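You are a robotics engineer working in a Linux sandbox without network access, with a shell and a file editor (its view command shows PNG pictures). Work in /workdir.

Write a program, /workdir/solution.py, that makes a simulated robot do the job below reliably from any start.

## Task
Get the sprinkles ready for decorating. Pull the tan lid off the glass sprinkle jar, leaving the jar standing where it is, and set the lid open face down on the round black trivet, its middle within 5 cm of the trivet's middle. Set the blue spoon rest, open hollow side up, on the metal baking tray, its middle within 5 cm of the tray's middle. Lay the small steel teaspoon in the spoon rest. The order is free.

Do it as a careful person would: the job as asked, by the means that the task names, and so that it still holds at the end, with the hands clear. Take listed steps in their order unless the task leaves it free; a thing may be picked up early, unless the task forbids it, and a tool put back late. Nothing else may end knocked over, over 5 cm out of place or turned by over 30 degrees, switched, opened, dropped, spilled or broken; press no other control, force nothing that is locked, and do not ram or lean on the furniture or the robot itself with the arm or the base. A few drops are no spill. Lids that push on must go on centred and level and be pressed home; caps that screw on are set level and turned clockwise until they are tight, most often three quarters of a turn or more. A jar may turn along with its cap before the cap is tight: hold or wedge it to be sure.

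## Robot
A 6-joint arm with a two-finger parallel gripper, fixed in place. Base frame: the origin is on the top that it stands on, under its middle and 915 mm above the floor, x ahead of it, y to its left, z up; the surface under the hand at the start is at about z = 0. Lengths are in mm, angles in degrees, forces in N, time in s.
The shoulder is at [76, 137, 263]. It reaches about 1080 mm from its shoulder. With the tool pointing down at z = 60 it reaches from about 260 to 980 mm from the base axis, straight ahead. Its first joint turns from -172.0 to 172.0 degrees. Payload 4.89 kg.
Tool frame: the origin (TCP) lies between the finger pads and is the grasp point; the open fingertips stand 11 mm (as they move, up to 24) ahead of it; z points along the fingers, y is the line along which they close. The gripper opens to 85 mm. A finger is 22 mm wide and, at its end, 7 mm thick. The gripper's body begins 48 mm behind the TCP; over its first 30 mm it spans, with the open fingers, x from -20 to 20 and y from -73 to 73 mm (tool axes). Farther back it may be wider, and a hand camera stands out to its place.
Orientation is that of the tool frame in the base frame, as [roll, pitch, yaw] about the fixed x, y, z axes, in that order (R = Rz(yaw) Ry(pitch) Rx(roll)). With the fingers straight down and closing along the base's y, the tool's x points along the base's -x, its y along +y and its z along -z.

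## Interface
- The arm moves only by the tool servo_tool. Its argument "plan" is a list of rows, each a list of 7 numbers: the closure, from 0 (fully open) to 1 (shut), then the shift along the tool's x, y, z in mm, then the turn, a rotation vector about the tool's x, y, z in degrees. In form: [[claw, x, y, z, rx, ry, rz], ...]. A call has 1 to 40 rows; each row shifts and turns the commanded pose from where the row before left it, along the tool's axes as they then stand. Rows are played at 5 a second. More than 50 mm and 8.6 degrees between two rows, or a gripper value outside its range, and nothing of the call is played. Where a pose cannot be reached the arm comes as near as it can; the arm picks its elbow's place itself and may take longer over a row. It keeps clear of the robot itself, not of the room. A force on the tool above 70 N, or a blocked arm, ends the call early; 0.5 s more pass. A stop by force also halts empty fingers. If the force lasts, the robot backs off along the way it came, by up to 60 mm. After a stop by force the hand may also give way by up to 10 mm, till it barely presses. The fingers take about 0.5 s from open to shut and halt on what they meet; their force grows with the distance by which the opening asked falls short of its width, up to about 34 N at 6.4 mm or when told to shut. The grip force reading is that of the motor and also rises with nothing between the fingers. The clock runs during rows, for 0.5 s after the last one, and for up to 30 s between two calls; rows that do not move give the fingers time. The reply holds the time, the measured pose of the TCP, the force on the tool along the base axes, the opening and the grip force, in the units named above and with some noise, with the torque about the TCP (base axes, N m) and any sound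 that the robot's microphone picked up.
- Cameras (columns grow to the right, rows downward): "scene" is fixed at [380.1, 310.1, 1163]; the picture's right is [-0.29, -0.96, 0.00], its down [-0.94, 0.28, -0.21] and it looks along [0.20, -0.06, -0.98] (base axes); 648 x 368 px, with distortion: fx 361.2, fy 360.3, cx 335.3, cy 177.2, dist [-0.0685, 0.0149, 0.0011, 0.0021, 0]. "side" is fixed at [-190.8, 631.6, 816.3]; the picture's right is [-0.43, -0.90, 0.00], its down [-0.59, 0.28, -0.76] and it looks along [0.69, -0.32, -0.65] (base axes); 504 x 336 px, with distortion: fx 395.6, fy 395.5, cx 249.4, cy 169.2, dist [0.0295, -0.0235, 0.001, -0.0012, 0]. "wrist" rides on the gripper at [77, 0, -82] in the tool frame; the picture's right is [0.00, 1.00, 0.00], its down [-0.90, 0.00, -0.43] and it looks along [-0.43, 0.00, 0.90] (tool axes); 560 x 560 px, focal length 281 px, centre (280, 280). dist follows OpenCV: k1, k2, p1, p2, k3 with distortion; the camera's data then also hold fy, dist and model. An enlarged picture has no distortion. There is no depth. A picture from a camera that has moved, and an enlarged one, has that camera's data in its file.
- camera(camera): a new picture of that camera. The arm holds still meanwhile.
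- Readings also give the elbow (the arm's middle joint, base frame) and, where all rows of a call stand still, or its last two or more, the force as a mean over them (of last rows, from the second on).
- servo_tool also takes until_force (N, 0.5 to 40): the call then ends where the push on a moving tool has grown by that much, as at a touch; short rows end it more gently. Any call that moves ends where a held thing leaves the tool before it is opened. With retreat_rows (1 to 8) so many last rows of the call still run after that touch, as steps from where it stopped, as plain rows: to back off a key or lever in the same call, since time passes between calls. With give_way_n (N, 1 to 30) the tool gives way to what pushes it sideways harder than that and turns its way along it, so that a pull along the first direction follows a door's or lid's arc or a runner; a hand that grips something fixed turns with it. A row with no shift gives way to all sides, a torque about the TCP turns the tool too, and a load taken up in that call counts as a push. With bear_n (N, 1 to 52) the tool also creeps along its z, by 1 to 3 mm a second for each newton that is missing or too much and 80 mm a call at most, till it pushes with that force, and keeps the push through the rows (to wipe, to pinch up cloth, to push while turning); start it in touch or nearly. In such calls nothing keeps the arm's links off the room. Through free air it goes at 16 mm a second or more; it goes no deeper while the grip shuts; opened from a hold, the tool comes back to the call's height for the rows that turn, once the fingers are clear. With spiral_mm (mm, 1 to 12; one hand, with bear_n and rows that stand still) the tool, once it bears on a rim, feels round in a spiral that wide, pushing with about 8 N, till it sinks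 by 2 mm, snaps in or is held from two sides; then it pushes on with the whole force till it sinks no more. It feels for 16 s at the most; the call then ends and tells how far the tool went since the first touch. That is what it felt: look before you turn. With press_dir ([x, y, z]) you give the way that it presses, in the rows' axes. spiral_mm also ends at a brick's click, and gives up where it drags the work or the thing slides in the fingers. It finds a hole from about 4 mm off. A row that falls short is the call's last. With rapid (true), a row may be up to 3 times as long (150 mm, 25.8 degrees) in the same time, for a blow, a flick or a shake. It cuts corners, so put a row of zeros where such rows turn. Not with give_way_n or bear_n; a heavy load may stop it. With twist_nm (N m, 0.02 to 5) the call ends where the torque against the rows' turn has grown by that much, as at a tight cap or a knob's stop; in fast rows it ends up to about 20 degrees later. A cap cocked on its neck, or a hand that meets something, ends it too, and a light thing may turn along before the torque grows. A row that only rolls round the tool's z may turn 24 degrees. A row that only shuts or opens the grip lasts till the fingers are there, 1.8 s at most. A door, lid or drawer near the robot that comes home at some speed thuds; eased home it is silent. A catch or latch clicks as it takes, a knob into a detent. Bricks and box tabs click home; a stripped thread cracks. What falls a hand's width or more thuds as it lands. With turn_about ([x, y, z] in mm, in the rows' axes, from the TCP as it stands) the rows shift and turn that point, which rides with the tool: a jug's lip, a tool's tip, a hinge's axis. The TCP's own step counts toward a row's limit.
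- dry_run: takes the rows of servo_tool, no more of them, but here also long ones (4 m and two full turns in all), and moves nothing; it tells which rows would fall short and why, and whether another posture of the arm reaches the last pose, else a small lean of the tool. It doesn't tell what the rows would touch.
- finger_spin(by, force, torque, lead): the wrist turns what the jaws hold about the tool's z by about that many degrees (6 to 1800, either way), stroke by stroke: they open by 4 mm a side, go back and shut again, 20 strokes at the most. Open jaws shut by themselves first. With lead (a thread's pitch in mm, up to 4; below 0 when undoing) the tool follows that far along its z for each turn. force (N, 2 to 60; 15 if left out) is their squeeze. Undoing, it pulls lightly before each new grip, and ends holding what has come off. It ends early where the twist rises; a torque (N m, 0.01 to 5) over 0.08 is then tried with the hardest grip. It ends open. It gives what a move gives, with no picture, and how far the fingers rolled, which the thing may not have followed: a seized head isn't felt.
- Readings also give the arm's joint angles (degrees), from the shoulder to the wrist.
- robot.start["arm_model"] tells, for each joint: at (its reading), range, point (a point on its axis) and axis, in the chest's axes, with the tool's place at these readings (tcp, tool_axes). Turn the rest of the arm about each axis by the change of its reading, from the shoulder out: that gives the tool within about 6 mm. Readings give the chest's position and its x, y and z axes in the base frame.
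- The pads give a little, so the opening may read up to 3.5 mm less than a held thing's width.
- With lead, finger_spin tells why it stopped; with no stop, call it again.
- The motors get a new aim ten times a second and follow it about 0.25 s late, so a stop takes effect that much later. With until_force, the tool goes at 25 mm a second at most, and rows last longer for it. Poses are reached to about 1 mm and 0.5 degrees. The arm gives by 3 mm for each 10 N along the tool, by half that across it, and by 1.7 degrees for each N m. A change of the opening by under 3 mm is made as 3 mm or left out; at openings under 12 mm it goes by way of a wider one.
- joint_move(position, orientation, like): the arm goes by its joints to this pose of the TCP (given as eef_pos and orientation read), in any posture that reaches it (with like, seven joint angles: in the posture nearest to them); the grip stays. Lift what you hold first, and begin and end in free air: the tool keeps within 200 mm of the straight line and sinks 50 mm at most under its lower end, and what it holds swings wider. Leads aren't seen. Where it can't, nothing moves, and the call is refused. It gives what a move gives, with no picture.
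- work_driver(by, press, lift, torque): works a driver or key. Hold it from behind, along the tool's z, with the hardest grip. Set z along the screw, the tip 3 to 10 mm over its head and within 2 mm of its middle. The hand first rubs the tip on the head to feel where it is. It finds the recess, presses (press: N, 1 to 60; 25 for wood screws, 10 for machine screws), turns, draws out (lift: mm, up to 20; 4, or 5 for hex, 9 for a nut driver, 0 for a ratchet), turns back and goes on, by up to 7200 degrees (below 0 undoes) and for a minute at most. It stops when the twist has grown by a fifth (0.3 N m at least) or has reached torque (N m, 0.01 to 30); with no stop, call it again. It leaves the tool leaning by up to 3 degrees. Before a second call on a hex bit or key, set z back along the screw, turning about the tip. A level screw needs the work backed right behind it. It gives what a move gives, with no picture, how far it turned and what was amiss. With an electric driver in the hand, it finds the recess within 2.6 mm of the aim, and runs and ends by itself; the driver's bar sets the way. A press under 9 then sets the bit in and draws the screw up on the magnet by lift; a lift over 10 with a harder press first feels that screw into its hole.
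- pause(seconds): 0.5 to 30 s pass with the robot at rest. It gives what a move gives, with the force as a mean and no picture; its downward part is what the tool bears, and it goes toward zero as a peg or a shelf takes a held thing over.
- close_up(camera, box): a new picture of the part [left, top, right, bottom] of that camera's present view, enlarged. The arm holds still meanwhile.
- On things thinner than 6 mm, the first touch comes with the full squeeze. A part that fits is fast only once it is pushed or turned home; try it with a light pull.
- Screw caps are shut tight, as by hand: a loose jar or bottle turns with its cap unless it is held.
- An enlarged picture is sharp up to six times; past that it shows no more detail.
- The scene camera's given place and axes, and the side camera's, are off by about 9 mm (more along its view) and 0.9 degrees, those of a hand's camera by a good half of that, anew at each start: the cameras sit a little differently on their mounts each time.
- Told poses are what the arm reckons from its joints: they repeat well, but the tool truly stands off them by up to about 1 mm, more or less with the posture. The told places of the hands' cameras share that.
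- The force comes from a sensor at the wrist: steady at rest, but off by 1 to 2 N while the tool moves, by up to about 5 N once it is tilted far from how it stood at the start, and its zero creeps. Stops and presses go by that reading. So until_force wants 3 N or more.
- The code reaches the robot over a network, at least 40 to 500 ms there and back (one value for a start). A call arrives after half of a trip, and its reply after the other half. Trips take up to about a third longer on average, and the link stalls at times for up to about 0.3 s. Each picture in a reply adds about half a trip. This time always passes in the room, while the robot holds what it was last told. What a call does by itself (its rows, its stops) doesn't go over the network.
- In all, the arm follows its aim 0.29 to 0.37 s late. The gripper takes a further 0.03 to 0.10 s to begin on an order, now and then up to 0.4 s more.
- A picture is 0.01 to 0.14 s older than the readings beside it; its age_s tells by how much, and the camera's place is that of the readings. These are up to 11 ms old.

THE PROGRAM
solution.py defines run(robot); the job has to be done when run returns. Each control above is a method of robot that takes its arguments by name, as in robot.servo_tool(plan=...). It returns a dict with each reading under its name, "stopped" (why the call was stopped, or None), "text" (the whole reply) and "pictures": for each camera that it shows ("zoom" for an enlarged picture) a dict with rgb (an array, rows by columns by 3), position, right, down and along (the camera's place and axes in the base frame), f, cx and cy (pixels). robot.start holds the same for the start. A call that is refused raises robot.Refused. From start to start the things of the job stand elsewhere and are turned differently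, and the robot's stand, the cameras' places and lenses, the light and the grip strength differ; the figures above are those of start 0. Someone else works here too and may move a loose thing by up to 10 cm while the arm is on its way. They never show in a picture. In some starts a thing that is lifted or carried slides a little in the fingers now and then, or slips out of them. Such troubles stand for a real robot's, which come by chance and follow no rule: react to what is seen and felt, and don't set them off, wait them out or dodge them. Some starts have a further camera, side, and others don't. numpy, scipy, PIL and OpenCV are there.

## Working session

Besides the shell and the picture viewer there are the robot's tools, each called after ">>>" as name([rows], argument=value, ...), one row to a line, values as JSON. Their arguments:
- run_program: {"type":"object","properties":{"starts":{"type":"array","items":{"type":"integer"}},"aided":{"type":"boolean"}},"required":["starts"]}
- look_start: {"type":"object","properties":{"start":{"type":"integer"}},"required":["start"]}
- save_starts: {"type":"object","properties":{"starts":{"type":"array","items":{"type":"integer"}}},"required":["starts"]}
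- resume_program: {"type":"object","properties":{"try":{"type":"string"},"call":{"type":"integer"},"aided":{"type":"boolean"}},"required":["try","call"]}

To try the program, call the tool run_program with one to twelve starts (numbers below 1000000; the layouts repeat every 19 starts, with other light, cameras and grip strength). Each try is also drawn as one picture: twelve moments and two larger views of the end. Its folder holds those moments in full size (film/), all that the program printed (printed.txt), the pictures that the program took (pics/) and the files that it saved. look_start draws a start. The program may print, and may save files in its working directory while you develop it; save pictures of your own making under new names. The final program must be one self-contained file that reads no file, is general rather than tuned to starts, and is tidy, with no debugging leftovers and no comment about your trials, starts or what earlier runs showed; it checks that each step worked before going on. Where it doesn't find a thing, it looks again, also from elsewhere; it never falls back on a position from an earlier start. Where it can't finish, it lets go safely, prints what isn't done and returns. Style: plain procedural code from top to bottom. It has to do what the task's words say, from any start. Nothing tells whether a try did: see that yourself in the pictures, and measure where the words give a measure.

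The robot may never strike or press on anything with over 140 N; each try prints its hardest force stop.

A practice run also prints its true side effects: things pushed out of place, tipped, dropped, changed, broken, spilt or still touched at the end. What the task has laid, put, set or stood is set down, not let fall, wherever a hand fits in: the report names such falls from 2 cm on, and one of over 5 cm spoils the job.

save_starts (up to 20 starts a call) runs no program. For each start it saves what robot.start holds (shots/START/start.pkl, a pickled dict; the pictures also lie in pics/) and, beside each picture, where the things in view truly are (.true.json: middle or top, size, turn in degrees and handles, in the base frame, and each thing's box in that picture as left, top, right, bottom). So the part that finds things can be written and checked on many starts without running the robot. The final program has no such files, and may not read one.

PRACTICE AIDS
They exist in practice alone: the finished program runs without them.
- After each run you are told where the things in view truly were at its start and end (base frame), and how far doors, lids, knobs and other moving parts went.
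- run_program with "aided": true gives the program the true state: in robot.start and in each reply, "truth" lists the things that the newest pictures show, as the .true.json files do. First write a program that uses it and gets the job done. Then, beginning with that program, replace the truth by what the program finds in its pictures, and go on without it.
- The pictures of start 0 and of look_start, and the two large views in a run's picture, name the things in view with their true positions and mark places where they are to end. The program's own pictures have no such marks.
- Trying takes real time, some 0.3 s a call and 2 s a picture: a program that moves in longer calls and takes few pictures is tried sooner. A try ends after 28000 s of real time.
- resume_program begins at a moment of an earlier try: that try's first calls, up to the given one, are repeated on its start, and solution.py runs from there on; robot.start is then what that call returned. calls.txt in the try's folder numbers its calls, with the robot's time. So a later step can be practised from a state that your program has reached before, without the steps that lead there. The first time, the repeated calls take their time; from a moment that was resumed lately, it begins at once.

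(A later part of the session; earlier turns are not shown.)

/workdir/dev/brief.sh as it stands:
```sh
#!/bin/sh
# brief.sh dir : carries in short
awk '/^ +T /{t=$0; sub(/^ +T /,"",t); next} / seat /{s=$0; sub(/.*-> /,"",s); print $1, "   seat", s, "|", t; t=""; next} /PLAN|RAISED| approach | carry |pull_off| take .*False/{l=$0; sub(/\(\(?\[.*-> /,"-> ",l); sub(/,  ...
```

```bash
cd /workdir && for s in 9 10 11; do echo == $s; dev/brief.sh 032_start$s 150 | cut -c1-170; done
```

```text
== 9
  32.3 approach (lid, [930.0, -92.7, 85.0] y0 s0.68, -> (hold(0,180,0,11.0), 180) [0.4s]
  46.6 approach (lid, [929.9, -93.0, 85.0] y0 s0.78, -> (hold(0,180,0,11.0), 180) [0.4s]
58.8    seat sunk 4.1 tipped 0.0 s0.72 [0.1s] | 
  73.7 pull_off () -> None [0.0s]
  73.7 PLAN 38 high 6 [(930, -92, 112, -180), (841, -91, 112, -180), (753, -87, 44, -180), (676, -45, 44, -177), (598, -3, 44, -174), (520, 40, 44, -1
75.3    seat sunk 4.4 tipped 0.0 s0.70 [0.1s] | lid [931.0, -93.0, 125.0] t1 off [0.9, -0.6, 0.7] foot 112 jar [932.0, -88.0, 47.0] t0
78.4    seat sunk 10.2 tipped 0.0 s0.65 [0.1s] | lid [808.0, -92.0, 50.0] t0 off [1.9, -0.5, -5.7] foot 43
  81.1 carry -> False [0.3s]
 101.2 approach (lid, [706.6, -61.8, 2.0] y0 s0.72, -> (hold(0,180,-10,4), 225) [0.4s]
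 116.2 approach (lid, [706.6, -62.5, 2.0] y0 s0.79, -> (hold(0,180,-10,4), 225) [0.4s]
128.9    seat sunk 14.3 tipped 0.0 s0.66 [0.1s] | lid [708.0, -62.0, 13.0] t0 off [1.5, 0.0, -10.5] foot 11
 128.9 PLAN 25 high 0 [(708, -61, 44, -135), (632, -13, 44, -135), (557, 36, 44, -135), (480, 82, 44, -134), (398, 114, 44, -126)] [0.2s]
131.1    seat sunk 14.5 tipped 0.0 s0.73 [0.1s] | lid [707.0, -61.0, 46.0] t0 off [-0.4, 0.1, -9.4] foot 43
133.8    seat sunk 14.2 tipped 0.0 s0.63 [0.1s] | lid [602.0, 6.0, 47.0] t0 off [0.1, -0.1, -9.6] foot 44
136.4    seat sunk 14.4 tipped 0.0 s0.64 [0.1s] | lid [495.0, 75.0, 46.0] t0 off [-0.6, 0.2, -9.5] foot 43
139.1    seat sunk 14.8 tipped 0.0 s0.62 [0.1s] | lid [381.0, 120.0, 47.0] t0 off [-0.3, -0.4, -9.7] foot 44
 140.9 carry -> True [0.4s]
 169.5 approach (spoon rest, [293.4, -260.7, 2.0] y232 s0.91, -> (hold(-25,180,0,1), 231.54) [0.1s]
 179.9 take (spoon rest, [293.4, -260.7, 2.0] y232 s0.91, -> False [0.4s]
 192.7 approach (spoon rest, [249.8, -211.4, 2.0] y224 s0.91, -> (hold(-25,180,-10,1), 224.25) [0.1s]
205.5    seat sunk 4.6 tipped 0.1 s0.78 [0.2s] | lid [334.0, 139.0, 32.0] t1 off [0.3, -0.2, -9.1] foot 29
 205.5 PLAN 29 high 0 [(250, -209, 44, -137), (336, -235, 44, -137), (423, -260, 44, -137), (511, -274, 44, -135), (600, -285, 44, -133), (689, -296, 
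 208.0 carry (([250.0, -209.4, 44.0] y-137 s0.00, [267.3, -214.5, 44.0] y-137 s0.00, [284.5, -219.6, 44.0] y-137 s0.00, [301.8, -224.6, 44.0] y-137 s0
 208.0 bring (tray, f, Counter({(-25, 180, 0): 1.0})) RAISED Stuck('a move was stopped: stopped in row 4: the held thing left the tool; the commanded 
 208.0 rest_step (Counter({(-25, 180, 0): 1.0})) RAISED Stuck('a move was stopped: stopped in row 4: the held thing left the tool; the commanded pose 
 225.8 approach (spoon rest, [251.6, -202.5, 2.0] y224 s0.92, -> (hold(-25,180,-10,1), 224.05) [0.1s]
238.7    seat sunk 2.5 tipped 1.0 s0.75 [0.1s] | spoon rest [251.0, -203.0, 14.0] t0 off [1.2, 6.3, -43.4] foot 43
 238.7 PLAN 29 high 0 [(252, -201, 44, -136), (336, -233, 44, -136), (423, -254, 44, -135), (512, -267, 44, -134), (601, -281, 44, -132), (690, -294, 
241.0    seat sunk 3.7 tipped 0.0 s0.75 [0.1s] | spoon rest [251.0, -202.0, 57.0] t0 off [-1.1, -1.3, -0.9] foot 44
243.8    seat sunk 3.8 tipped -0.0 s0.77 [0.1s] | spoon rest [369.0, -247.0, 57.0] t0 off [-1.2, -1.8, -1.1] foot 44
246.5    seat sunk 4.0 tipped 0.3 s0.77 [0.1s] | spoon rest [494.0, -266.0, 57.0] t0 off [-1.2, -1.3, -1.4] foot 44
249.2    seat sunk 2.4 tipped 1.5 s0.76 [0.1s] | spoon rest [617.0, -284.0, 56.0] t0 off [-1.3, -1.1, -1.7] foot 44
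 251.9 carry -> True [0.6s]
 294.4 approach (teaspoon, [939.6, 49.5, 1.0] y133 s0.71, -> (hold(-12,180,0,1.5), 132.94) [0.2s]
 308.7 PLAN 49 high 0 [(940, 51, 44, -225), (930, 40, 44, -260), (919, 29, 44, -295), (874, -20, 44, -305), (820, -81, 44, -301), (805, -122, 52, -270
 326.4 carry -> True [0.0s]
== 10
  40.3 approach (lid, [933.0, -111.4, 85.0] y0 s0.89, -> (hold(0,180,-20,11.0), 285) [0.5s]
53.8    seat sunk 4.7 tipped 0.0 s0.62 [0.1s] | 
  90.2 pull_off () RAISED Stuck('the lid has not come off')
  90.2 lid_step (Counter()) RAISED Stuck('the lid has not come off')
 108.7 approach (lid, [931.4, -110.8, 85.0] y0 s0.92, -> (hold(0,180,-20,11.0), 300) [0.5s]
122.1    seat sunk 5.1 tipped 0.0 s0.63 [0.1s] | lid [933.0, -111.0, 97.0] t0 off [-0.5, 0.5, 0.5] foot 84 jar [933.0, -111.0, 47.0] t0
 132.7 pull_off () -> None [0.0s]
 132.7 PLAN 44 high 6 [(932, -110, 112, -420), (857, -64, 112, -422), (777, -40, 44, -433), (697, -15, 46, -445), (617, 10, 44, -456), (537, 34, 44, -
134.7    seat sunk 4.3 tipped 0.0 s0.63 [0.1s] | lid [932.0, -111.0, 125.0] t1 off [0.4, -0.6, 0.4] foot 112 jar [928.0, -113.0, 47.0] t0
138.1    seat sunk 4.0 tipped 0.0 s0.63 [0.1s] | lid [826.0, -56.0, 57.0] t1 off [0.5, -0.8, 0.6] foot 44
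141.2    seat sunk 2.9 tipped 0.0 s0.66 [0.1s] | lid [713.0, -21.0, 59.0] t1 off [0.3, -1.5, 0.2] foot 46
144.3    seat sunk 3.9 tipped 0.0 s0.54 [0.1s] | lid [601.0, 13.0, 56.0] t1 off [-0.1, -1.5, -0.4] foot 44
147.5    seat sunk 9.0 tipped 0.0 s0.53 [0.1s] | lid [489.0, 48.0, 51.0] t0 off [-0.3, -1.6, -5.3] foot 44
150.6    seat sunk 9.4 tipped 0.0 s0.62 [0.1s] | lid [376.0, 83.0, 51.0] t0 off [-0.5, -1.6, -6.0] foot 45
153.6    seat sunk 9.2 tipped 0.0 s0.79 [0.1s] | lid [263.0, 116.0, 50.0] t0 off [-1.2, -1.4, -5.9] foot 43
 155.5 carry -> True [0.7s]
 186.1 approach (spoon rest, [399.8, -354.3, 2.0] y241 s0.94, -> (hold(-25,180,0,1), 241.5) [0.1s]
199.7    seat sunk 2.0 tipped 0.4 s0.79 [0.1s] | lid [247.0, 123.0, 32.0] t1 off [-0.7, -0.5, -5.2] foot 25
 199.7 PLAN 24 high 0 [(401, -355, 44, -118), (458, -311, 44, -134), (508, -273, 44, -159), (558, -235, 44, -184), (608, -197, 44, -209)] [0.1s]
202.5    seat sunk 2.5 tipped 0.6 s0.78 [0.1s] | spoon rest [401.0, -355.0, 56.0] t0 off [-0.3, -0.8, -1.8] foot 44
205.5    seat sunk 2.4 tipped 1.0 s0.79 [0.1s] | spoon rest [478.0, -297.0, 57.0] t1 off [-0.2, -0.7, -1.8] foot 45
208.7    seat sunk 2.2 tipped 0.4 s0.78 [0.1s] | spoon rest [547.0, -242.0, 56.0] t0 off [-0.7, 0.6, -2.0] foot 44
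211.7    seat sunk 1.7 tipped 1.2 s0.78 [0.1s] | spoon rest [618.0, -189.0, 56.0] t1 off [-0.5, 1.0, -1.6] foot 44
 213.8 carry -> True [0.5s]
 279.2 approach (teaspoon, [841.1, 186.5, 1.0] y124 s0.70, -> (hold(46,0,-30,1.5), 123.77) [0.1s]
 294.9 PLAN 34 high 0 [(841, 186, 44, -235), (847, 151, 44, -268), (859, 74, 44, -275), (873, -15, 44, -275), (813, -61, 44, -263), (742, -100, 52, -2
 309.1 carry -> True [0.0s]
== 11
  32.6 approach (lid, [932.8, -127.7, 85.0] y0 s0.78, -> (hold(0,180,-20,11.0), 285) [0.5s]
44.8    seat sunk 6.1 tipped 0.0 s0.66 [0.1s] | 
  58.6 pull_off () -> None [0.0s]
  58.6 PLAN 41 high 7 [(933, -127, 112, -435), (845, -136, 112, -435), (758, -142, 44, -438), (680, -137, 44, -455), (602, -132, 44, -472), (524, -127
60.0    seat sunk 5.0 tipped 0.0 s0.73 [0.1s] | lid [933.0, -128.0, 124.0] t1 off [-0.3, -0.5, -0.4] foot 112 jar [935.0, -127.0, 47.0] t0
63.0    seat sunk 4.4 tipped 0.0 s0.62 [0.1s] | lid [809.0, -140.0, 60.0] t1 off [-0.6, -0.3, -0.5] foot 48
65.7    seat sunk 4.6 tipped 0.0 s0.62 [0.1s] | lid [696.0, -138.0, 57.0] t1 off [-0.2, 0.3, -0.1] foot 45
68.4    seat sunk 3.9 tipped 0.0 s0.69 [0.1s] | lid [587.0, -131.0, 56.0] t1 off [0.0, 0.3, 0.4] foot 43
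71.0    seat sunk 4.6 tipped 0.0 s0.58 [0.1s] | lid [477.0, -124.0, 56.0] t1 off [-0.4, 0.4, -0.1] foot 44
73.7    seat sunk 4.0 tipped 0.0 s0.68 [0.1s] | lid [370.0, -116.0, 57.0] t1 off [0.9, 0.1, 0.5] foot 44
  76.0 carry (([933.0, -127.5, 112.0] y-435 s0.00, [915.3, -129.2, 112.0] y-435 s0.00, [897.7, -131.0, 112.0] y-435 s0.00, [880.0, -132.7, 112.0] y-43
  76.0 bring (trivet, f, Counter()) RAISED Stuck('a move was stopped: stopped in row 5: the held thing left the tool; the commanded pose is now the me
  76.0 lid_step (Counter()) RAISED Stuck('a move was stopped: stopped in row 5: the held thing left the tool; the commanded pose is now the measured o
  97.0 approach (spoon rest, [413.4, -458.3, 2.0] y187 s0.92, -> (hold(-25,180,0,1), 187.35) [0.1s]
109.0    seat sunk 3.9 tipped 0.1 s0.78 [0.1s] | lid [320.0, -122.0, 31.0] t0 off [29.7, -11.2, -24.7] foot 43
 109.0 PLAN 20 high 0 [(414, -459, 44, -173), (475, -401, 44, -182), (533, -345, 44, -197), (591, -289, 44, -212)] [0.1s]
111.4    seat sunk 3.9 tipped -0.5 s0.78 [0.1s] | spoon rest [414.0, -459.0, 56.0] t2 off [-1.0, 0.2, -1.6] foot 44
114.0    seat sunk 3.6 tipped -0.1 s0.78 [0.1s] | spoon rest [496.0, -378.0, 56.0] t2 off [-1.2, 1.2, -2.2] foot 44
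116.7    seat sunk 2.7 tipped 4.7 s0.77 [0.1s] | spoon rest [579.0, -299.0, 54.0] t5 off [-0.4, 0.5, -3.6] foot 44
 118.9 carry -> True [0.4s]
 155.7 approach (teaspoon, [865.8, 88.1, 1.0] y129 s0.61, -> (hold(-12,180,-20,1.5), 128.61) [0.1s]
 169.5 PLAN 34 high 0 [(868, 89, 44, -230), (863, 46, 44, -261), (854, -29, 46, -270), (844, -116, 46, -270), (823, -192, 44, -267), (747, -209, 52, -
 171.5 carry (([867.9, 88.5, 44.0] y-230 s0.00, [866.9, 80.0, 44.0] y-236 s0.00, [865.9, 71.4, 44.0] y-242 s0.00, [864.8, 62.8, 44.0] y-249 s0.00), Co
 171.5 bring (spoon rest, f, Counter()) RAISED Stuck('a move was stopped: stopped in row 4: the held thing left the tool; the commanded pose is now th
 171.5 spoon_step (Counter()) RAISED Stuck('a move was stopped: stopped in row 4: the held thing left the tool; the commanded pose is now the measured
 191.9 approach (teaspoon, [874.3, 77.7, 1.0] y130 s0.67, -> (hold(-24,180,-10,1.5), 129.89) [0.2s]
 205.7 PLAN 35 high 0 [(873, 78, 44, -230), (869, 58, 44, -264), (861, 22, 47, -290), (844, -65, 44, -290), (799, -122, 44, -278), (737, -163, 52, -25
 218.5 carry -> True [0.0s]
```

```bash
cd /workdir; ls; ls dev runs | head -120; wc -l dev/main.py; sed -n 1,380p dev/main.py
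```

```text
dev
pics
runs
shots
solution.py
start0
dev:
addfix.py
base.py
brief.sh
build.sh
collect1.py
data.py
e1.py
e2.py
e3.py
e4.py
e5.py
exp.sh
exp_head.py
find.py
find_old.py
fix.pkl
fix13.pkl
hooks.py
kin.py
logs.py
main.py
main_v1.py
main_v2.py
mont.py
motion.py
pics.py
sec.sh
spc.pkl
spf.pkl
t_cal.py
t_find.py
t_sc.py
t_seat.py
t_seat2.py
t_seat3.py
t_shape.py
t_sp.py
t_sp2.py
t_sp3.py
t_sp4.py
t_tile.py
t_tray.py
t_tv.py
t_z.py
t_z2.py
t_z3.py
vis.py

runs:
002_start0
003_start0
003_start1
003_start4
004_start0
004_start1
004_start4
005_start0
005_start1
006_start0
006_start1
007_start0
007_start1
007_start4
007_start7
008_start0
008_start13
009_start13
010_start20
010_start24
010_start36
011_start19
011_start21
011_start23
011_start25
011_start26
011_start28
011_start32
011_start33
011_start37
013_start20
013_start21
013_start23
013_start24
013_start25
013_start27
013_start33
013_start34
013_start36
013_start37
014_start0
014_start1
014_start5
015_start2
015_start3
015_start4
015_start6
015_start7
015_start8
016_start4
017_start7
018_start7
019_start2
020_start2
021_start6
022_start0
023_start2
024_start0
025_start0
026_start0
026_start4
026_start7
027_start0
028_start0
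029_start0
030_start0
031_start10
031_start11
031_start12
031_start13
1071 dev/main.py
"""Get the sprinkles ready: lid onto the trivet, spoon rest onto the tray, teaspoon into the rest.

Things are found by matching their outlines in the pictures, roughly with the scene camera and then
closely with the hand's camera. Each step is checked by a new look and repeated if it did not hold.
Lengths are in mm, angles in degrees. A thing's place is that of the middle of its foot.
"""
from collections import Counter
from types import SimpleNamespace

import cv2
import numpy as np
from scipy.ndimage import maximum_filter1d
from scipy.optimize import least_squares, minimize
from scipy.spatial.transform import Rotation

UP = np.array([0.0, 0.0, 1.0])
WAIST = np.array([60.0, 0.0, 0.0])  # a point on the first joint's axis
CAMERA = np.array([77.0, 0.0, -82.0])  # the hand's camera in the tool frame
FULL_OPENING = 85.0
ALL_ROUND = range(0, 360, 30)
TRAVEL_HEIGHT = 180.0
HOVER = 125.0
CARRY = 44.0  # the height of a carried thing's foot: low, in case it slips
ON_JAR, ON_TRIVET, ON_TRAY = 85.0, 19.0, 4.0  # heights at which things are borne

arm = SimpleNamespace()  # the robot, its newest readings, its grip and its camera's correction
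known = {}  # where each thing was last seen or left, by name


class Stuck(Exception):
    """A go at a step cannot go on."""


class Missing(Exception):
    """A thing is nowhere to be seen."""


# ---------------------------------------------------------------- geometry

def heading(angle):
    return np.array([np.cos(np.radians(angle)), np.sin(np.radians(angle)), 0.0])


def bearing(vector):
    return np.degrees(np.arctan2(vector[1], vector[0]))


def wrap(angle):
    return (angle + 180) % 360 - 180


def apart(a, b):
    return np.linalg.norm((a - b)[..., :2], axis=-1)


def turn(axis, angle):
    return cv2.Rodrigues(np.asarray(axis, float) * np.radians(angle))[0]


def turn_between(a, b):
    return Rotation.from_matrix(a.T @ b).as_rotvec(degrees=True)


def facing(yaw, lean):
    """Tool axes with the camera looking toward yaw; a negative lean tips the fingers the other way."""
    return turn(UP, yaw) @ turn([0, 1, 0], 180 - lean)


def place(pos, yaw=0.0, score=0.0):
    return SimpleNamespace(pos=np.array(pos, float), yaw=yaw, score=score)


# ---------------------------------------------------------------- how the things look

def colours(rgb):
    return cv2.split(rgb.astype(np.float32) + 25)


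def lightness(rgb):
    return np.log(sum(colours(rgb)) / 3)


def fine_detail(rgb):
    light = lightness(rgb)
    return light - cv2.GaussianBlur(light, (0, 0), 1.5)


def grain(rgb):
    light = lightness(rgb)
    return cv2.blur(np.abs(cv2.GaussianBlur(light, (0, 0), 0.7) - cv2.GaussianBlur(light, (0, 0), 1.6)), (5, 5))


def darkness(rgb):
    light = lightness(rgb)
    return np.maximum(0, np.float32(np.percentile(light, 80)) - light)


def blueness(rgb):
    r, g, b = colours(rgb)
    return np.clip(1 - np.maximum(r, 0.87 * g) / b, 0.08, 0.45)


def tanness(rgb):
    r, g, b = colours(rgb)
    return np.clip((np.minimum(r, g) - b) / r, 0.04, 0.3)


def is_pink(rgb):
    r, g, b = colours(rgb)
    return (r > 1.2 * g) & (b > 0.85 * g)


def is_grey(rgb):
    r, g, b = colours(cv2.blur(rgb, (3, 3)))
    return (np.abs(r / g - np.median(r / g)) < 0.15) & (np.abs(b / g - np.median(b / g)) < 0.22)


def is_glinting(rgb):
    busy = grain(rgb)
    return (busy > 1.5 * np.median(busy)) & is_grey(rgb)


def circle(radius, z):
    return np.array([radius * heading(angle) + z * UP for angle in range(0, 360, 5)])


def mirrored(side):
    side = np.array(side, float)
    return np.vstack([side * [1, -1, 1], side[::-1]])


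def strokes(points, along):
    along = along / np.linalg.norm(along, axis=1, keepdims=True)
    return SimpleNamespace(points=points, along=along, inward=np.cross(UP, along))


def model(name, corners, guards=(), **traits):
    """A thing's outline, and how to match it.

    channel: the image in which its edge shows.   surface: which pixels look like its inside.
    order: 1 if it is higher than its surroundings in that image, 2 if it may be either.
    faint: the weakest slope that counts as an edge (0: judged from the picture).
    guards: lines beside it along which no edge should run.   wall: how far its side shows below its top.
    spread: the outline's tolerance.   cell, turn_step: the steps of the rough search.
    feet: heights at which it may stand.   whole: the share of its outline that has to be in view.
    enough: the score from which a match is believed.   distance: from how far to look at it.
    small: whether it takes an enlarged picture to be sure of it.   radii: of a vessel's foot and top.
    """
    loop = np.vstack([corners, corners[:1]])
    steps = np.linspace(0, len(corners), 240, endpoint=False)
    points = np.stack([np.interp(steps, range(len(loop)), c) for c in loop.T], 1)
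    usual = dict(order=1, wall=0, spread=1.0, turn_step=360, feet=(0,), whole=0.65, enough=0.5, distance=300, small=False)
    return SimpleNamespace(
        name=name,
        rim=strokes(points, np.roll(points, -1, 0) - np.roll(points, 1, 0)),
        guards=[strokes(np.linspace(a, b, 24), np.tile(np.subtract(b, a), (24, 1))) for a, b in guards],
        inside=np.vstack([points * [0.9, k, 1] for k in (0.15, 0.45, 0.75)]),
        reach=np.linalg.norm(points[:, :2], axis=1).max(),
        top=points[:, 2].max(),
        round="turn_step" not in traits,
        **usual | traits)


def grip(tips, offsets, steepest):
    """How a thing is taken: the fingertips' height over its foot, the places along it to take it by,
    the best first, and how far the hand may lean."""
    return SimpleNamespace(tips=tips, offsets=offsets, leans=range(0, -steepest - 1, -10))


TRAY_EDGE = mirrored([(-184, 20, 11), (-184, 62, 11), (-184, 108, 11), (-170, 124, 11), (-115, 124, 11),
                      (-58, 124, 11), (0, 124, 11), (58, 124, 11), (115, 124, 11), (170, 124, 11),
                      (184, 108, 11), (184, 62, 11), (184, 20, 11)])
REST_EDGE = mirrored([(-109, 4, 11), (-102, 16, 11), (-90, 22.7, 11), (-72, 23.5, 11), (-53, 23.5, 12),
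                      (-34, 23.5, 14), (-15, 23.6, 15), (-3, 29, 16), (8, 36.5, 17), (20, 42, 18), (35, 45.8, 20),
                      (50, 47, 21), (65, 46, 22), (80, 42, 22), (95, 32, 22), (104, 21, 22), (109, 8, 22)])
SPOON_EDGE = mirrored([(-69.5, 1, 7), (-66, 4, 7), (-45, 3.8, 7), (-24, 3.1, 8), (-3, 2.5, 9), (18, 1.8, 9),
                       (23, 3, 9), (27, 8, 9), (34, 12.3, 9), (42, 14.2, 9), (50, 14, 9), (58, 12, 9),
                       (65, 8.3, 9), (69.5, 3, 9)])
SPOON_GUARDS = [((-112, 0, 8), (-78, 0, 8)), ((78, 0, 8), (112, 0, 8)),
                ((-65, 12, 8), (12, 10, 8)), ((-65, -12, 8), (12, -10, 8))]
SPOON_GRIP = grip(tips=1.5, offsets=(-12, -24, 0, 10, 46), steepest=40)

LID = model("lid", circle(35, 25), channel=tanness, surface=lambda rgb: tanness(rgb) > 0.13,
            faint=0.015, cell=2.5, spread=0.6, wall=14, feet=(ON_JAR, ON_TRIVET, 2), distance=260,
            grip=grip(tips=4, offsets=(0,), steepest=30))
HELD_LID = model("lid", circle(35, 25), channel=lightness, order=2, faint=0.02, spread=0.4)
TRIVET = model("trivet", circle(89, 18), channel=darkness, surface=lambda rgb: (darkness(rgb) > 0.3) & is_grey(rgb),
               faint=0.04, cell=4, spread=1.5, wall=6, enough=0.45)
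TRAY = model("tray", TRAY_EDGE, channel=lightness, surface=lambda rgb: (grain(rgb) < 0.012) & is_grey(rgb),
             order=2, faint=0.025, cell=4, spread=5, turn_step=3, enough=0.55, distance=420)
REST = model("spoon rest", REST_EDGE, channel=blueness, surface=lambda rgb: blueness(rgb) > 0.3,
             faint=0.018, cell=4, turn_step=6, feet=(2,), enough=0.55,
             grip=grip(tips=1, offsets=(-25, -40), steepest=30))
SPOON = model("teaspoon", SPOON_EDGE, SPOON_GUARDS, channel=fine_detail, surface=is_glinting,
              order=2, faint=0, cell=1.4, spread=0.45, turn_step=3, feet=(1,), whole=0.95, enough=0.47, small=True,
              grip=SPOON_GRIP)
LAID_SPOON = model("teaspoon", SPOON_EDGE, channel=lambda rgb: -blueness(rgb), surface=lambda rgb: blueness(rgb) < 0.3,
                   faint=0.015, cell=1.4, spread=1.2, turn_step=3, feet=(10,), whole=0.95, enough=0.35, small=True,
                   grip=SPOON_GRIP)
JAR = model("jar", circle(34, 94), channel=fine_detail, surface=lambda rgb: np.ones(rgb.shape[:2]),
            order=2, faint=0, cell=2, spread=0.8, enough=0.6, radii=(35, 35))
BOWL = model("wafer bowl", circle(73, 67), channel=lightness, surface=lambda rgb: 2.0 * is_pink(rgb),
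             order=2, faint=0.02, cell=3, spread=1.5, whole=0.5, enough=0.35, radii=(52, 76))


# ---------------------------------------------------------------- pictures

def mounted(told, fix):
    """A camera's place and axes, corrected by a shift and a turn in its own frame."""
    position, axes = told
    return position + axes @ fix[:3], axes @ turn(fix[3:], 1)


def as_view(picture, on_hand):
    told = np.array(picture["position"], float), np.array([picture["right"], picture["down"], picture["along"]]).T
    position, axes = mounted(told, arm.camera_fix) if on_hand else told
    view = SimpleNamespace(
        rgb=picture["rgb"], told=told, position=position, axes=axes,
        focal=np.array([picture["f"], picture.get("fy", picture["f"])]),
        centre=np.array([picture["cx"], picture["cy"]]) - 0.5,
        dist=picture.get("dist", np.zeros(5)), clear=np.zeros(picture["rgb"].shape[:2], np.uint8))
    view.clear[3:-3, 3:-3] = 1
    if on_hand:
        rows, columns = np.indices(view.clear.shape)
        x, y = (columns - view.centre[0]) / view.focal[0], (rows - view.centre[1]) / view.focal[1]
        view.clear[(y > 0.7) | (y > 0.15) & (np.abs(x) > arm.now["gripper_width"] / 300)] = 0  # the fingers
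    return view


def outline(shape, thing):
    return shape.rim.points @ turn(UP, thing.yaw).T + thing.pos


def hide(view, points):
    """Mask what lies within an outline and close to it."""
    rim = np.rint(project(view, points)[0]).astype(np.int32)
    cv2.fillPoly(view.clear, [rim], 0)
    cv2.polylines(view.clear, [rim], True, 0, int(0.1 * view.focal[0]))


def project(view, points):
    """The pixels of points in the base frame, and which of them are in view."""
    local = (points - view.position) @ view.axes
    x, y = np.clip(np.moveaxis(local[..., :2], -1, 0) / np.maximum(local[..., 2], 1e-3), -1.6, 1.6)
    k1, k2, p1, p2, k3 = view.dist
    r2 = x * x + y * y
    gain = 1 + r2 * (k1 + r2 * (k2 + r2 * k3))
    bent = [x * gain + 2 * p1 * x * y + p2 * (r2 + 2 * x * x), y * gain + p1 * (r2 + 2 * y * y) + 2 * p2 * x * y]
    pixels = np.stack(bent, -1) * view.focal + view.centre
    index = np.clip(pixels, 0, np.array(view.clear.shape[::-1]) - 1).astype(int)
    return pixels, (view.clear[index[..., 1], index[..., 0]] > 0) & (r2 < 2.5)


def plan_view(view, image, middle, half, cell):
    """The image as seen from straight above on the level of middle; which cells are in view; their places."""
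    ticks = np.arange(-half, half + cell / 2, cell)
    grid = np.stack([*np.meshgrid(ticks, ticks), np.zeros((len(ticks),) * 2)], -1) + middle
    pixels, seen = project(view, grid)
    flat = cv2.remap(image, pixels.astype(np.float32), None, cv2.INTER_LINEAR, borderMode=cv2.BORDER_REPLICATE)
    return flat, seen, grid


def scene_view():
    return as_view(arm.robot.camera(camera="scene")["pictures"]["scene"], False)


def hand_view():
    return as_view(arm.robot.camera(camera="wrist")["pictures"]["wrist"], True)


def enlarged(view, pos, half):
    """A new picture of the part of the hand camera's view that lies around pos."""
    size = view.rgb.shape[0]
    half = np.clip(half * view.focal[0] / ((pos - view.position) @ view.axes[:, 2]), size / 12, size / 2)
    middle = np.clip(project(view, pos)[0], half, size - half)
    box = [int(edge) for edge in (*middle - half, *middle + half)]
    return as_view(arm.robot.close_up(camera="wrist", box=box)["pictures"]["zoom"], True)


def fit_camera_mount(views, middle):
    """The correction that makes the counter's grain agree between the views, or None if it does not."""
    marks = []
    for view in views:
        flat, seen, grid = plan_view(view, cv2.cvtColor(view.rgb, cv2.COLOR_RGB2GRAY), middle, 420, 1.2)
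        mask = cv2.erode(seen.astype(np.uint8), np.ones((13, 13)))
        keys, codes = cv2.SIFT_create(2500, contrastThreshold=0.02).detectAndCompute(flat, mask)
        if len(keys) < 50:
            return None
        spots = np.array([[*key.pt, 0] for key in keys]) * 1.2 + grid[0, 0]
        marks.append(SimpleNamespace(spots=spots, codes=codes, told=view.told, rays=(spots - view.position) @ view.axes))
    pairs = []
    for i, a in enumerate(marks):
        for b in marks[:i]:
            near = (apart(a.spots[:, None], b.spots) < 45).astype(np.uint8)
            matches = cv2.BFMatcher().knnMatch(a.codes, b.codes, 2, mask=near)
            good = [m[0] for m in matches if len(m) == 2 and m[0].distance < 0.65 * m[1].distance]
            pairs.append([(a.told, a.rays[[m.queryIdx for m in good]]), (b.told, b.rays[[m.trainIdx for m in good]])])

    def on_counter(told, rays, fix):
        position, axes = mounted(told, fix)
        rays = rays @ axes.T
        return position[:2] - rays[:, :2] * position[2] / rays[:, 2:]

    def gaps(fix):
        misses = [(on_counter(*a, fix) - on_counter(*b, fix)).ravel() for a, b in pairs]
        return np.concatenate(misses + [fix * [0.2, 0.2, 0.2, 2, 2, 2]])

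    fix = np.zeros(6)
    for scale in (6, 2, 0.7):
        fix = least_squares(gaps, fix, loss="cauchy", f_scale=scale, x_scale=[5, 5, 5, 0.5, 0.5, 0.5]).x
    return fix if np.sum(np.abs(gaps(fix)) < 1) > 200 else None


# ---------------------------------------------------------------- matching outlines

def edge_field(image, shape, mm_per_pixel):
    """For each pixel, the direction of the edge there as a complex number, of size 1 where it is distinct."""
    smooth = cv2.GaussianBlur(image, (0, 0), 0.7)
    slope = (cv2.Scharr(smooth, -1, 1, 0) + 1j * cv2.Scharr(smooth, -1, 0, 1)) / 32
    size = np.abs(slope) + 1e-6
    field = (slope / size) ** shape.order * size ** 2
    field = np.dstack([field.real, field.imag, size ** 2]).astype(np.float32)
    field = cv2.GaussianBlur(field, (0, 0), shape.spread / mm_per_pixel + 0.3)
    faint = shape.faint or max(1.5 * np.median(size), 0.002)
    return field[..., :2] / (field[..., 2:] + np.float32(faint) ** 2)


def sample(image, pixels):
    return cv2.remap(image, pixels[None].astype(np.float32), None, cv2.INTER_LINEAR)[0]


def agreement(view, field, shape, line, pos, rot):
    """How well the picture's edges follow each point of a line of the shape, and which points are in view."""
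    points = line.points @ rot.T + pos
    points[:, 2] -= shape.wall * (np.sum((line.inward @ rot.T) * (points - view.position), 1) > 0)
    (pixels, ahead), (seen, _) = project(view, np.array([points, points + line.along @ rot.T]))
    way = (ahead - pixels) @ [1, 1j]
    normal = (-1j * way / (np.abs(way) + 1e-9)) ** shape.order
    return (sample(field, pixels) @ [1, -1j] * normal).real * seen, seen


def likeness(view, field, surface, shape, pos, yaw, whole):
    """A score from 0 to 1: edges all round the outline, none along its guards, and the right surface within."""
    rot = turn(UP, yaw)
    marks, seen = agreement(view, field, shape, shape.rim, pos, rot)
    parts = np.sort([m[s].mean() for m, s in zip(np.split(marks, 12), np.split(seen, 12)) if s.sum() > 9] or [0])
    edges = (parts[:(len(parts) + 1) // 2].mean() + parts.mean()) / 2 * np.clip(2 * seen.mean() / whole - 1, 0, 1)
    clutter = sum(max(0, agreement(view, field, shape, guard, pos, rot)[0].mean() - 0.2) for guard in shape.guards)
    pixels, seen = project(view, shape.inside @ rot.T + pos)
    filled = (sample(surface, pixels) * seen).sum() / (seen.sum() + 1)
    return float(edges * max(0, 1 - clutter) * min(1, filled / 0.6))


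def climb(merit, start, step):
    """The numbers near start that have the most merit."""
    count = len(start)
    simplex = start + np.vstack([np.zeros(count), np.eye(count) * step])
    options = dict(initial_simplex=simplex, xatol=0.1, fatol=1e-3, maxfev=14 * count ** 2)
    return minimize(lambda numbers: -merit(*numbers), start, method="Nelder-Mead", options=options).x


def refine(view, field, shape, pos, yaw):
    spin = 0 if shape.round else 50 / shape.reach

    def merit(x, y, twist):
        return agreement(view, field, shape, shape.rim, pos + [x, y, 0], turn(UP, yaw + spin * twist))[0].mean()

    x, y, twist = climb(merit, np.zeros(3), shape.cell)
    return pos + [x, y, 0], yaw + spin * twist


def stencil(shape, yaw, size):
    rot, pattern = turn(UP, yaw), np.zeros((2 * size + 1, 2 * size + 1, 2), np.float32)
    for line, weight in [(shape.rim, 1)] + [(guard, -1.3) for guard in shape.guards]:
        x, y = np.rint((line.points @ rot.T)[:, :2] / shape.cell).astype(int).T + size
        normal = (line.inward @ rot.T @ [1, 1j, 0]) ** shape.order
        np.add.at(pattern, (y, x), weight * np.stack([normal.real, normal.imag], 1))
    return pattern
```

```bash
cd /workdir; sed -n 380,740p dev/main.py
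```

```text
def rough_places(view, field, shape, middle, half):
    """The likeliest places and turns of the shape within half of middle."""
    top = shape.rim.points[:, 2].mean() * UP
    blur = max(0.3, 0.4 * shape.cell * view.focal[0] / np.linalg.norm(middle - view.position))
    flat, seen, grid = plan_view(view, cv2.GaussianBlur(field, (0, 0), blur), middle + top, half + shape.reach, shape.cell)
    left, upper, width, height = cv2.boundingRect(seen.astype(np.uint8))
    if min(width, height) < 2:
        return
    flat, seen, grid = (array[upper:upper + height, left:left + width] for array in (flat, seen, grid))
    along_y, along_x = np.gradient(project(view, grid)[0] @ [1, 1j])
    normal = (flat @ [1, 1j]) ** (1 / shape.order)
    normal = (normal * along_x.conj()).real + 1j * (normal * along_y.conj()).real
    edges = (normal / (np.abs(normal) + 1e-9)) ** shape.order * np.linalg.norm(flat, axis=2) * seen
    size = int(max(np.linalg.norm(line.points, axis=1).max() for line in [shape.rim, *shape.guards]) / shape.cell) + 2
    edges = cv2.copyMakeBorder(np.dstack([edges.real, edges.imag]).astype(np.float32), *[size] * 4, cv2.BORDER_CONSTANT)
    best, best_yaw = np.zeros(seen.shape, np.float32), np.zeros(seen.shape)
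    for yaw in range(0, 360, shape.turn_step):
        match = cv2.matchTemplate(edges, stencil(shape, yaw, size), cv2.TM_CCORR)
        best_yaw[match > best] = yaw
        best = np.maximum(best, match)
    best[apart(grid, middle) > half] = 0
    for _ in range(12):
        peak = np.unravel_index(np.argmax(best), best.shape)
        if best[peak] < 25:
            return
        yield grid[peak] - top, best_yaw[peak]
        best[apart(grid, grid[peak]) < 0.2 * shape.reach] = 0


def search(view, shape, middle, half, least, whole=None):
    """The distinct matches of the shape within half of middle that score at least so much, best first."""
    surface = shape.surface(view.rgb).astype(np.float32)
    field = edge_field(shape.channel(view.rgb), shape, np.linalg.norm(middle - view.position) / view.focal[0])
    matches = []
    for foot in shape.feet:
        for rough in rough_places(view, field, shape, np.array([*middle[:2], foot]), half):
            pos, yaw = refine(view, field, shape, *rough)
            matches.append(place(pos, yaw, likeness(view, field, surface, shape, pos, yaw, whole or shape.whole)))
    distinct = []
    for match in sorted(matches, key=lambda m: -m.score):
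        if match.score >= least and all(apart(match.pos, other.pos) > 30 for other in distinct):
            distinct.append(match)
    return distinct


# ---------------------------------------------------------------- the arm

def tool_pose():
    rot = Rotation.from_euler("xyz", arm.now["orientation"], degrees=True).as_matrix()
    return np.array(arm.now["eef_pos"], float), rot


def forward(joints):
    """The tool's place and axes at these joint angles, and each joint's axis and a point on it."""
    start = arm.robot.start
    links = start["arm_model"]
    rot, shift = np.array(start["chest axes"]).T, np.array(start["chest position"])
    axes, points = [], []
    for axis, point, angle in zip(links["axis"], np.array(links["point"]), joints - np.array(links["at"])):
        axes.append(rot @ axis)
        points.append(rot @ point + shift)
        step = turn(axis, angle)
        shift, rot = shift + rot @ (point - step @ point), rot @ step
    return rot @ links["tcp"] + shift, rot @ np.array(links["tool_axes"]).T, np.array(axes), np.array(points)


def inverse(pos, rot):
    """Joint angles, elbow up, that come as near to the pose as they can, and whether they reach it."""
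    waist = bearing(pos - WAIST) - 15
    joints = np.array([waist, 15, 0, 100, 115, 90, wrap(waist - bearing(-rot[:, 0]))])
    for _ in range(20):
        at, tool_axes, axes, points = forward(joints)
        miss = np.r_[pos - at, 300 * np.radians(tool_axes @ turn_between(tool_axes, rot))]
        if np.linalg.norm(miss) < 1:
            break
        jacobian = np.hstack([np.cross(axes, at - points), 300 * axes]).T
        step = np.degrees(np.linalg.solve(jacobian.T @ jacobian + 25 * np.eye(7), jacobian.T @ miss))
        joints += step * min(1, 25 / np.abs(step).max())
    joints[6] = wrap(joints[6])
    return joints, np.linalg.norm(miss) < 1


def strain(pos, rot):
    """A cost that grows as the arm nears its limits at this pose, and a little with the wrist's turn to it."""
    joints, reached = inverse(pos, rot)
    low, high = np.array(arm.robot.start["arm_model"]["range"]).T
    room = np.append(np.minimum(joints - low, high - joints)[high > low], (joints[3] - 15) / 2)
    if not reached or room.min() < 3:
        return np.inf
    return np.sum(np.maximum(0, 15 - room) ** 2) / 30 + abs(joints[6] - arm.now["joint angles"][6]) / 200


def rows_through(poses, start, step, turn_step):
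    pos, rot = start
    rows = []
    for to_pos, to_rot in poses:
        spin = turn_between(rot, to_rot)
        count = int(np.ceil(max(1, np.linalg.norm(to_pos - pos) / step, np.linalg.norm(spin) / turn_step)))
        for i in range(count):
            shift = (to_pos - pos) @ rot @ turn(spin, i / count)
            rows.append(np.r_[arm.claw, shift / count, spin / count].tolist())
        pos, rot = to_pos, to_rot
    return rows


def follow(poses, step=45.0, turn_step=8.0, start=None, **options):
    """Move through the poses in straight lines. False if the move was stopped on the way."""
    rows = rows_through(poses, start or tool_pose(), step, turn_step)
    for first in range(0, len(rows), 40):
        arm.now = arm.robot.servo_tool(plan=rows[first:first + 40], **options)
        if arm.now["stopped"]:
            return False
    return True


def spin_between(start, goal):
    """The turn about the upright from one pose to another, the way round that the wrist can go."""
    change = inverse(*goal)[0] - inverse(*start)[0]
    spin = change[0] - change[6]
    return spin + wrap(bearing(goal[1][:, 1]) - bearing(start[1][:, 1]) - spin)


def route(start, goal, bulge):
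    """Poses that rise to the travel height, swing round the base and sink to the goal."""
    (from_pos, from_rot), (to_pos, to_rot) = start, goal
    spin = spin_between(start, goal)
    tilt = turn_between(turn(UP, spin) @ from_rot, to_rot)
    if apart(from_pos, to_pos) < 25 and abs(spin) < 20:
        return [goal]
    first, last = (np.array([apart(pos, WAIST), bearing(pos - WAIST), pos[2]]) for pos in (from_pos, to_pos))
    length = np.hypot(last[0] - first[0], np.radians(last[1] - first[1]) * max(first[0], last[0])) + 2 * bulge
    count = int(max(length / 42, np.hypot(spin, np.linalg.norm(tilt)) / 7.5)) + 1
    poses = []
    for share in np.linspace(0, 1, count + 1):
        radius, angle, z = first + share * (last - first)
        radius += np.clip(550 - radius, -bulge, bulge) * np.sin(np.pi * share)
        rot = turn(UP, spin * share) @ from_rot @ turn(tilt, share)
        poses.append((WAIST + radius * heading(angle) + max(z, TRAVEL_HEIGHT) * UP, rot))
    return poses + [goal]


def can_follow(poses, then):
    """Whether the arm can follow a long run of poses, and then go on through a few more."""
    samples = poses[:-2:len(poses) // 16 + 1] + poses[-2:] + list(then)
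    return not arm.robot.dry_run(plan=rows_through(samples, tool_pose(), 4000, 180)).get("would fall short")


def drive(poses, step):
    if not follow(poses, step):
        raise Stuck(f"a move was stopped: {arm.now['stopped']}")


def travel(goal, then=()):
    """Take the empty hand to a pose, if there is a way to it and on through the poses in then."""
    pos, rot = tool_pose()
    for outward, bulge in ((0, 0), (0, 200), (80, 0)):
        start = pos + outward * heading(bearing(pos - WAIST)), rot
        poses = [start] * (outward > 0) + route(start, goal, bulge)
        if can_follow(poses, then):
            drive(poses, 49)
            return True
    return False


def set_opening(width):
    arm.claw = 1 - width / FULL_OPENING
    arm.now = arm.robot.servo_tool(plan=[[arm.claw, 0, 0, 0, 0, 0, 0]])


def load():
    """The upward force on the tool at rest."""
    arm.now = arm.robot.pause(seconds=0.5)
    return arm.now["mean force"][2]


def rise(height, step=20.0):
    pos, rot = tool_pose()
    return follow([(pos + height * UP, rot)], step=step)


def feel_toward(pos, rot, force=4):
    """Move to a pose, slowly at the end, and stop at a touch. Gives the distance that is left."""
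    for _ in range(2):
        way = pos - tool_pose()[0]
        length = np.linalg.norm(way)
        if length < 20 or follow([(pos - way * 18 / length, rot)], step=10, until_force=force):
            follow([(pos, rot)], step=2, until_force=force)
        if not arm.now["stopped"] or np.linalg.norm(pos - tool_pose()[0]) < 20:
            break
    return np.linalg.norm(pos - tool_pose()[0])


# ---------------------------------------------------------------- looking

def look_from(target, distance, yaws=ALL_ROUND, leans=(0, -12, 12, -24, 25)):
    """Bring the hand's camera to an easy pose from which it sees the target above the fingers."""
    choices = []
    for rank, lean in enumerate(leans):
        for yaw in yaws:
            rot = facing(yaw, lean)
            pos = target - rot @ (CAMERA + distance * np.array([-0.21, 0, 0.98]))
            if pos[2] > TRAVEL_HEIGHT - 20:
                choices.append((strain(pos, rot) + 0.4 * rank, pos, rot))
    choices.sort(key=lambda choice: choice[0])
    return any(travel((pos, rot)) for cost, pos, rot in choices[:10] if np.isfinite(cost))


def is_at(shape, thing, other, reach):
    """Whether two places of a thing agree to within so many mm, and for a long thing to within 8 degrees."""
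    return np.linalg.norm(thing.pos - other.pos) < reach and (shape.round or abs(wrap(thing.yaw - other.yaw)) < 8)


def confirmed(view, shape, match):
    """A small thing's place in an enlarged picture. Where it was seen before, it may be partly hidden."""
    last = known.get(shape.name)
    for sure in search(enlarged(view, match.pos, 100), shape, match.pos, 25, 0.35)[:1]:
        if sure.score >= shape.enough or last and is_at(shape, sure, last, 6):
            return sure
    return None


def inspect(shape, pos, half, whole=None):
    """Look for a thing near pos from where the hand is. Note it if it is there, and its tall neighbours."""
    view = hand_view()
    if arm.hold:
        hide(view, outline(arm.hold.shape, held_place()))
    for match in search(view, shape, pos, half, 0.25 if shape.small else shape.enough, whole)[:4]:
        thing = confirmed(view, shape, match) if shape.small else match
        if thing:
            known[shape.name] = thing
            if thing.pos[2] == ON_JAR:
                known[JAR.name] = place(thing.pos * [1, 1, 0])
            for tall in (JAR, BOWL) if shape is SPOON else (BOWL,) if shape is LID else ():
                middle, reach = (known[tall.name].pos, 110) if tall.name in known else (thing.pos, 350)
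                for neighbour in search(view, tall, middle, reach, tall.enough)[:1]:
                    known[tall.name] = neighbour
            return thing
    return None


def guesses(shape):
    """Places to look at, the likeliest first, each with how to look at it."""
    last = known.get(shape.name)
    if last:
        yield last.pos, {}
        yaw = bearing(-tool_pose()[1][:, 0])
        for aside in (180, 90, -90, 0):
            yield last.pos, dict(yaws=yaw + aside + np.array([0, -30, 30]), leans=(12, 25, 0, -12))
    anchor = (last or known.get(JAR.name) or place([600, 0, 0])).pos
    spots = [radius * heading(angle) for radius, step in ((330, 36), (580, 21), (830, 15)) for angle in range(-108, 109, step)]
    tried = []
    for count, spot in enumerate([anchor * [1, 1, 0]] + sorted(spots, key=lambda spot: apart(spot, anchor))):
        if not shape.small and count % 2 == 0:
            for match in search(scene_view(), shape, 4 * WAIST, 850, 0.3)[:3]:
                if all(apart(match.pos, pos) > 60 for pos in tried):
                    tried.append(match.pos)
                    yield match.pos, {}
        yield spot, {}


def locate(shape):
    for pos, how in guesses(shape):
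        if look_from(pos, shape.distance, **how):
            thing = inspect(shape, pos, 260)
            if thing:
                return thing
    raise Missing(f"the {shape.name} was not found")


def survey():
    """Note roughly where things are, and learn how the hand's camera sits on its mount."""
    view = as_view(arm.robot.start["pictures"]["scene"], False)
    for shape in (LID, TRIVET, TRAY, REST, BOWL):
        for match in search(view, shape, 4 * WAIST, 850, 0.4)[:1]:
            known[shape.name] = match
    middle = np.mean([thing.pos for thing in known.values()] or [WAIST], axis=0)
    for angle in bearing(middle) + np.array([0, 30, -30]):
        spot = 540 * heading(angle)
        views = [hand_view() for distance, aside, lean in ((400, -65, 0), (400, 65, 0), (300, 0, -20))
                 if look_from(spot, distance, [angle + aside], [lean])]
        fix = fit_camera_mount(views, spot) if len(views) == 3 else None
        if fix is not None:
            arm.camera_fix = fix
            return


# ---------------------------------------------------------------- taking

def a_hold(shape, offset, flip, lean, tips):
    """A way to hold a thing: so far along it, with the camera toward its front (flip 180) or its back (0)."""
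    rim = shape.rim.points
    width = 2 * rim[np.abs(rim[:, 0] - offset) < 11, 1].max()
    return SimpleNamespace(
        shape=shape, offset=offset, flip=flip, lean=lean, tips=tips, width=width,
        opening=min(FULL_OPENING, width + 17),
        ahead=np.interp(width, (7, 28, 48, 70), (24, 23, 20.5, 16.5)))  # the fingertips' reach past the TCP


def hand_pose(hold, thing):
    """The tool's pose when it has this hold on a thing at this place."""
    rot = facing(thing.yaw + hold.flip, hold.lean)
    pads = hold.tips + 11 * abs(rot[2, 0]) + 6 * abs(rot[2, 2])
    return thing.pos + hold.offset * heading(thing.yaw) + pads * UP - (hold.ahead - 6) * rot[:, 2], rot


def held_place():
    """Where the held thing is if it has not slid."""
    pos, rot = tool_pose()
    yaw = bearing(rot[:, 1]) - 90 - arm.hold.flip
    return place(pos - hand_pose(arm.hold, place([0, 0, 0], yaw))[0], yaw)


def hand_points(pose, gap):
    """Points on the fingers, the gripper's body and the camera."""
    sections = [(20, 11, gap / 2 + 7), (-14, 14, gap / 2 + 14), (-28, 20, gap / 2 + 28), (-48, 20, gap / 4 + 52),
                (-64, 20, gap / 8 + 63), (-80, 38, gap / 8 + 60), (-110, 45, 45)]
    body = [(x * i, y * j, z) for z, x, y in sections for i in (-1, 0, 1) for j in np.linspace(-1, 1, 7)]
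    camera = [CAMERA + (x, y, z) for x in (-25, 0, 25) for y in (-25, 0, 25) for z in (-20, 10)]
    return np.array(body + camera) @ pose[1].T + pose[0]


def others(shape, among):
    """Those of the shapes in among that have been seen, except this one, each with its place."""
    return [(other, known[other.name]) for other in among if other is not shape and other.name in known]


def crowding(hold, pose):
    """A cost that grows as the open hand at this pose nears the jar or the bowl, unless it is right over them."""
    points, room = hand_points(pose, hold.opening), 24
    for tall, thing in others(hold.shape, (JAR, BOWL)):
        if apart(pose[0], thing.pos) > 25:
            beside = apart(points, thing.pos) - np.interp(points[:, 2], (0, tall.top), tall.radii)
            room = min(room, np.maximum(beside, points[:, 2] - tall.top).min())
    return (24 - room) ** 2 / 25


def ranked(hold, places):
    """The places at which the thing can be held so, the easiest first; a place's score counts against it."""
    poses = [hand_pose(hold, thing) for thing in places]
    costs = [strain(*pose) + crowding(hold, pose) + thing.score for pose, thing in zip(poses, places)]
    return [(costs[i], places[i]) for i in np.argsort(costs) if np.isfinite(costs[i])]


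def approach(shape, thing, goals, failed):
    """Choose a hold that suits both the thing and one of its goals, and hover over it. Gives the hold and the turn."""
    starts = [place(thing.pos, yaw) for yaw in (range(0, 360, 15) if shape.round else [thing.yaw])]
    tips = JAR.top + 2 - ON_JAR if thing.pos[2] == ON_JAR else shape.grip.tips
    choices = []
    for rank, offset in enumerate(shape.grip.offsets):
        for flip in (180,) if shape.round else (180, 0):
            for lean in shape.grip.leans:
                hold = a_hold(shape, offset, flip, lean, tips)
                dislike = rank + (flip == 0) - lean / 8 + 3 * failed[offset, flip, lean]
                for goal_cost, _ in ranked(hold, goals)[:1]:
                    choices += [(dislike + goal_cost + cost, hold, start) for cost, start in ranked(hold, starts)[:3]]
    for _, hold, start in sorted(choices, key=lambda choice: choice[0])[:12]:
        pos, rot = hand_pose(hold, start)
        if travel((pos - HOVER * rot[:, 2], rot), then=[(pos, rot), (pos + CARRY * UP, rot)]):
            set_opening(hold.opening)
            return hold, start.yaw
```

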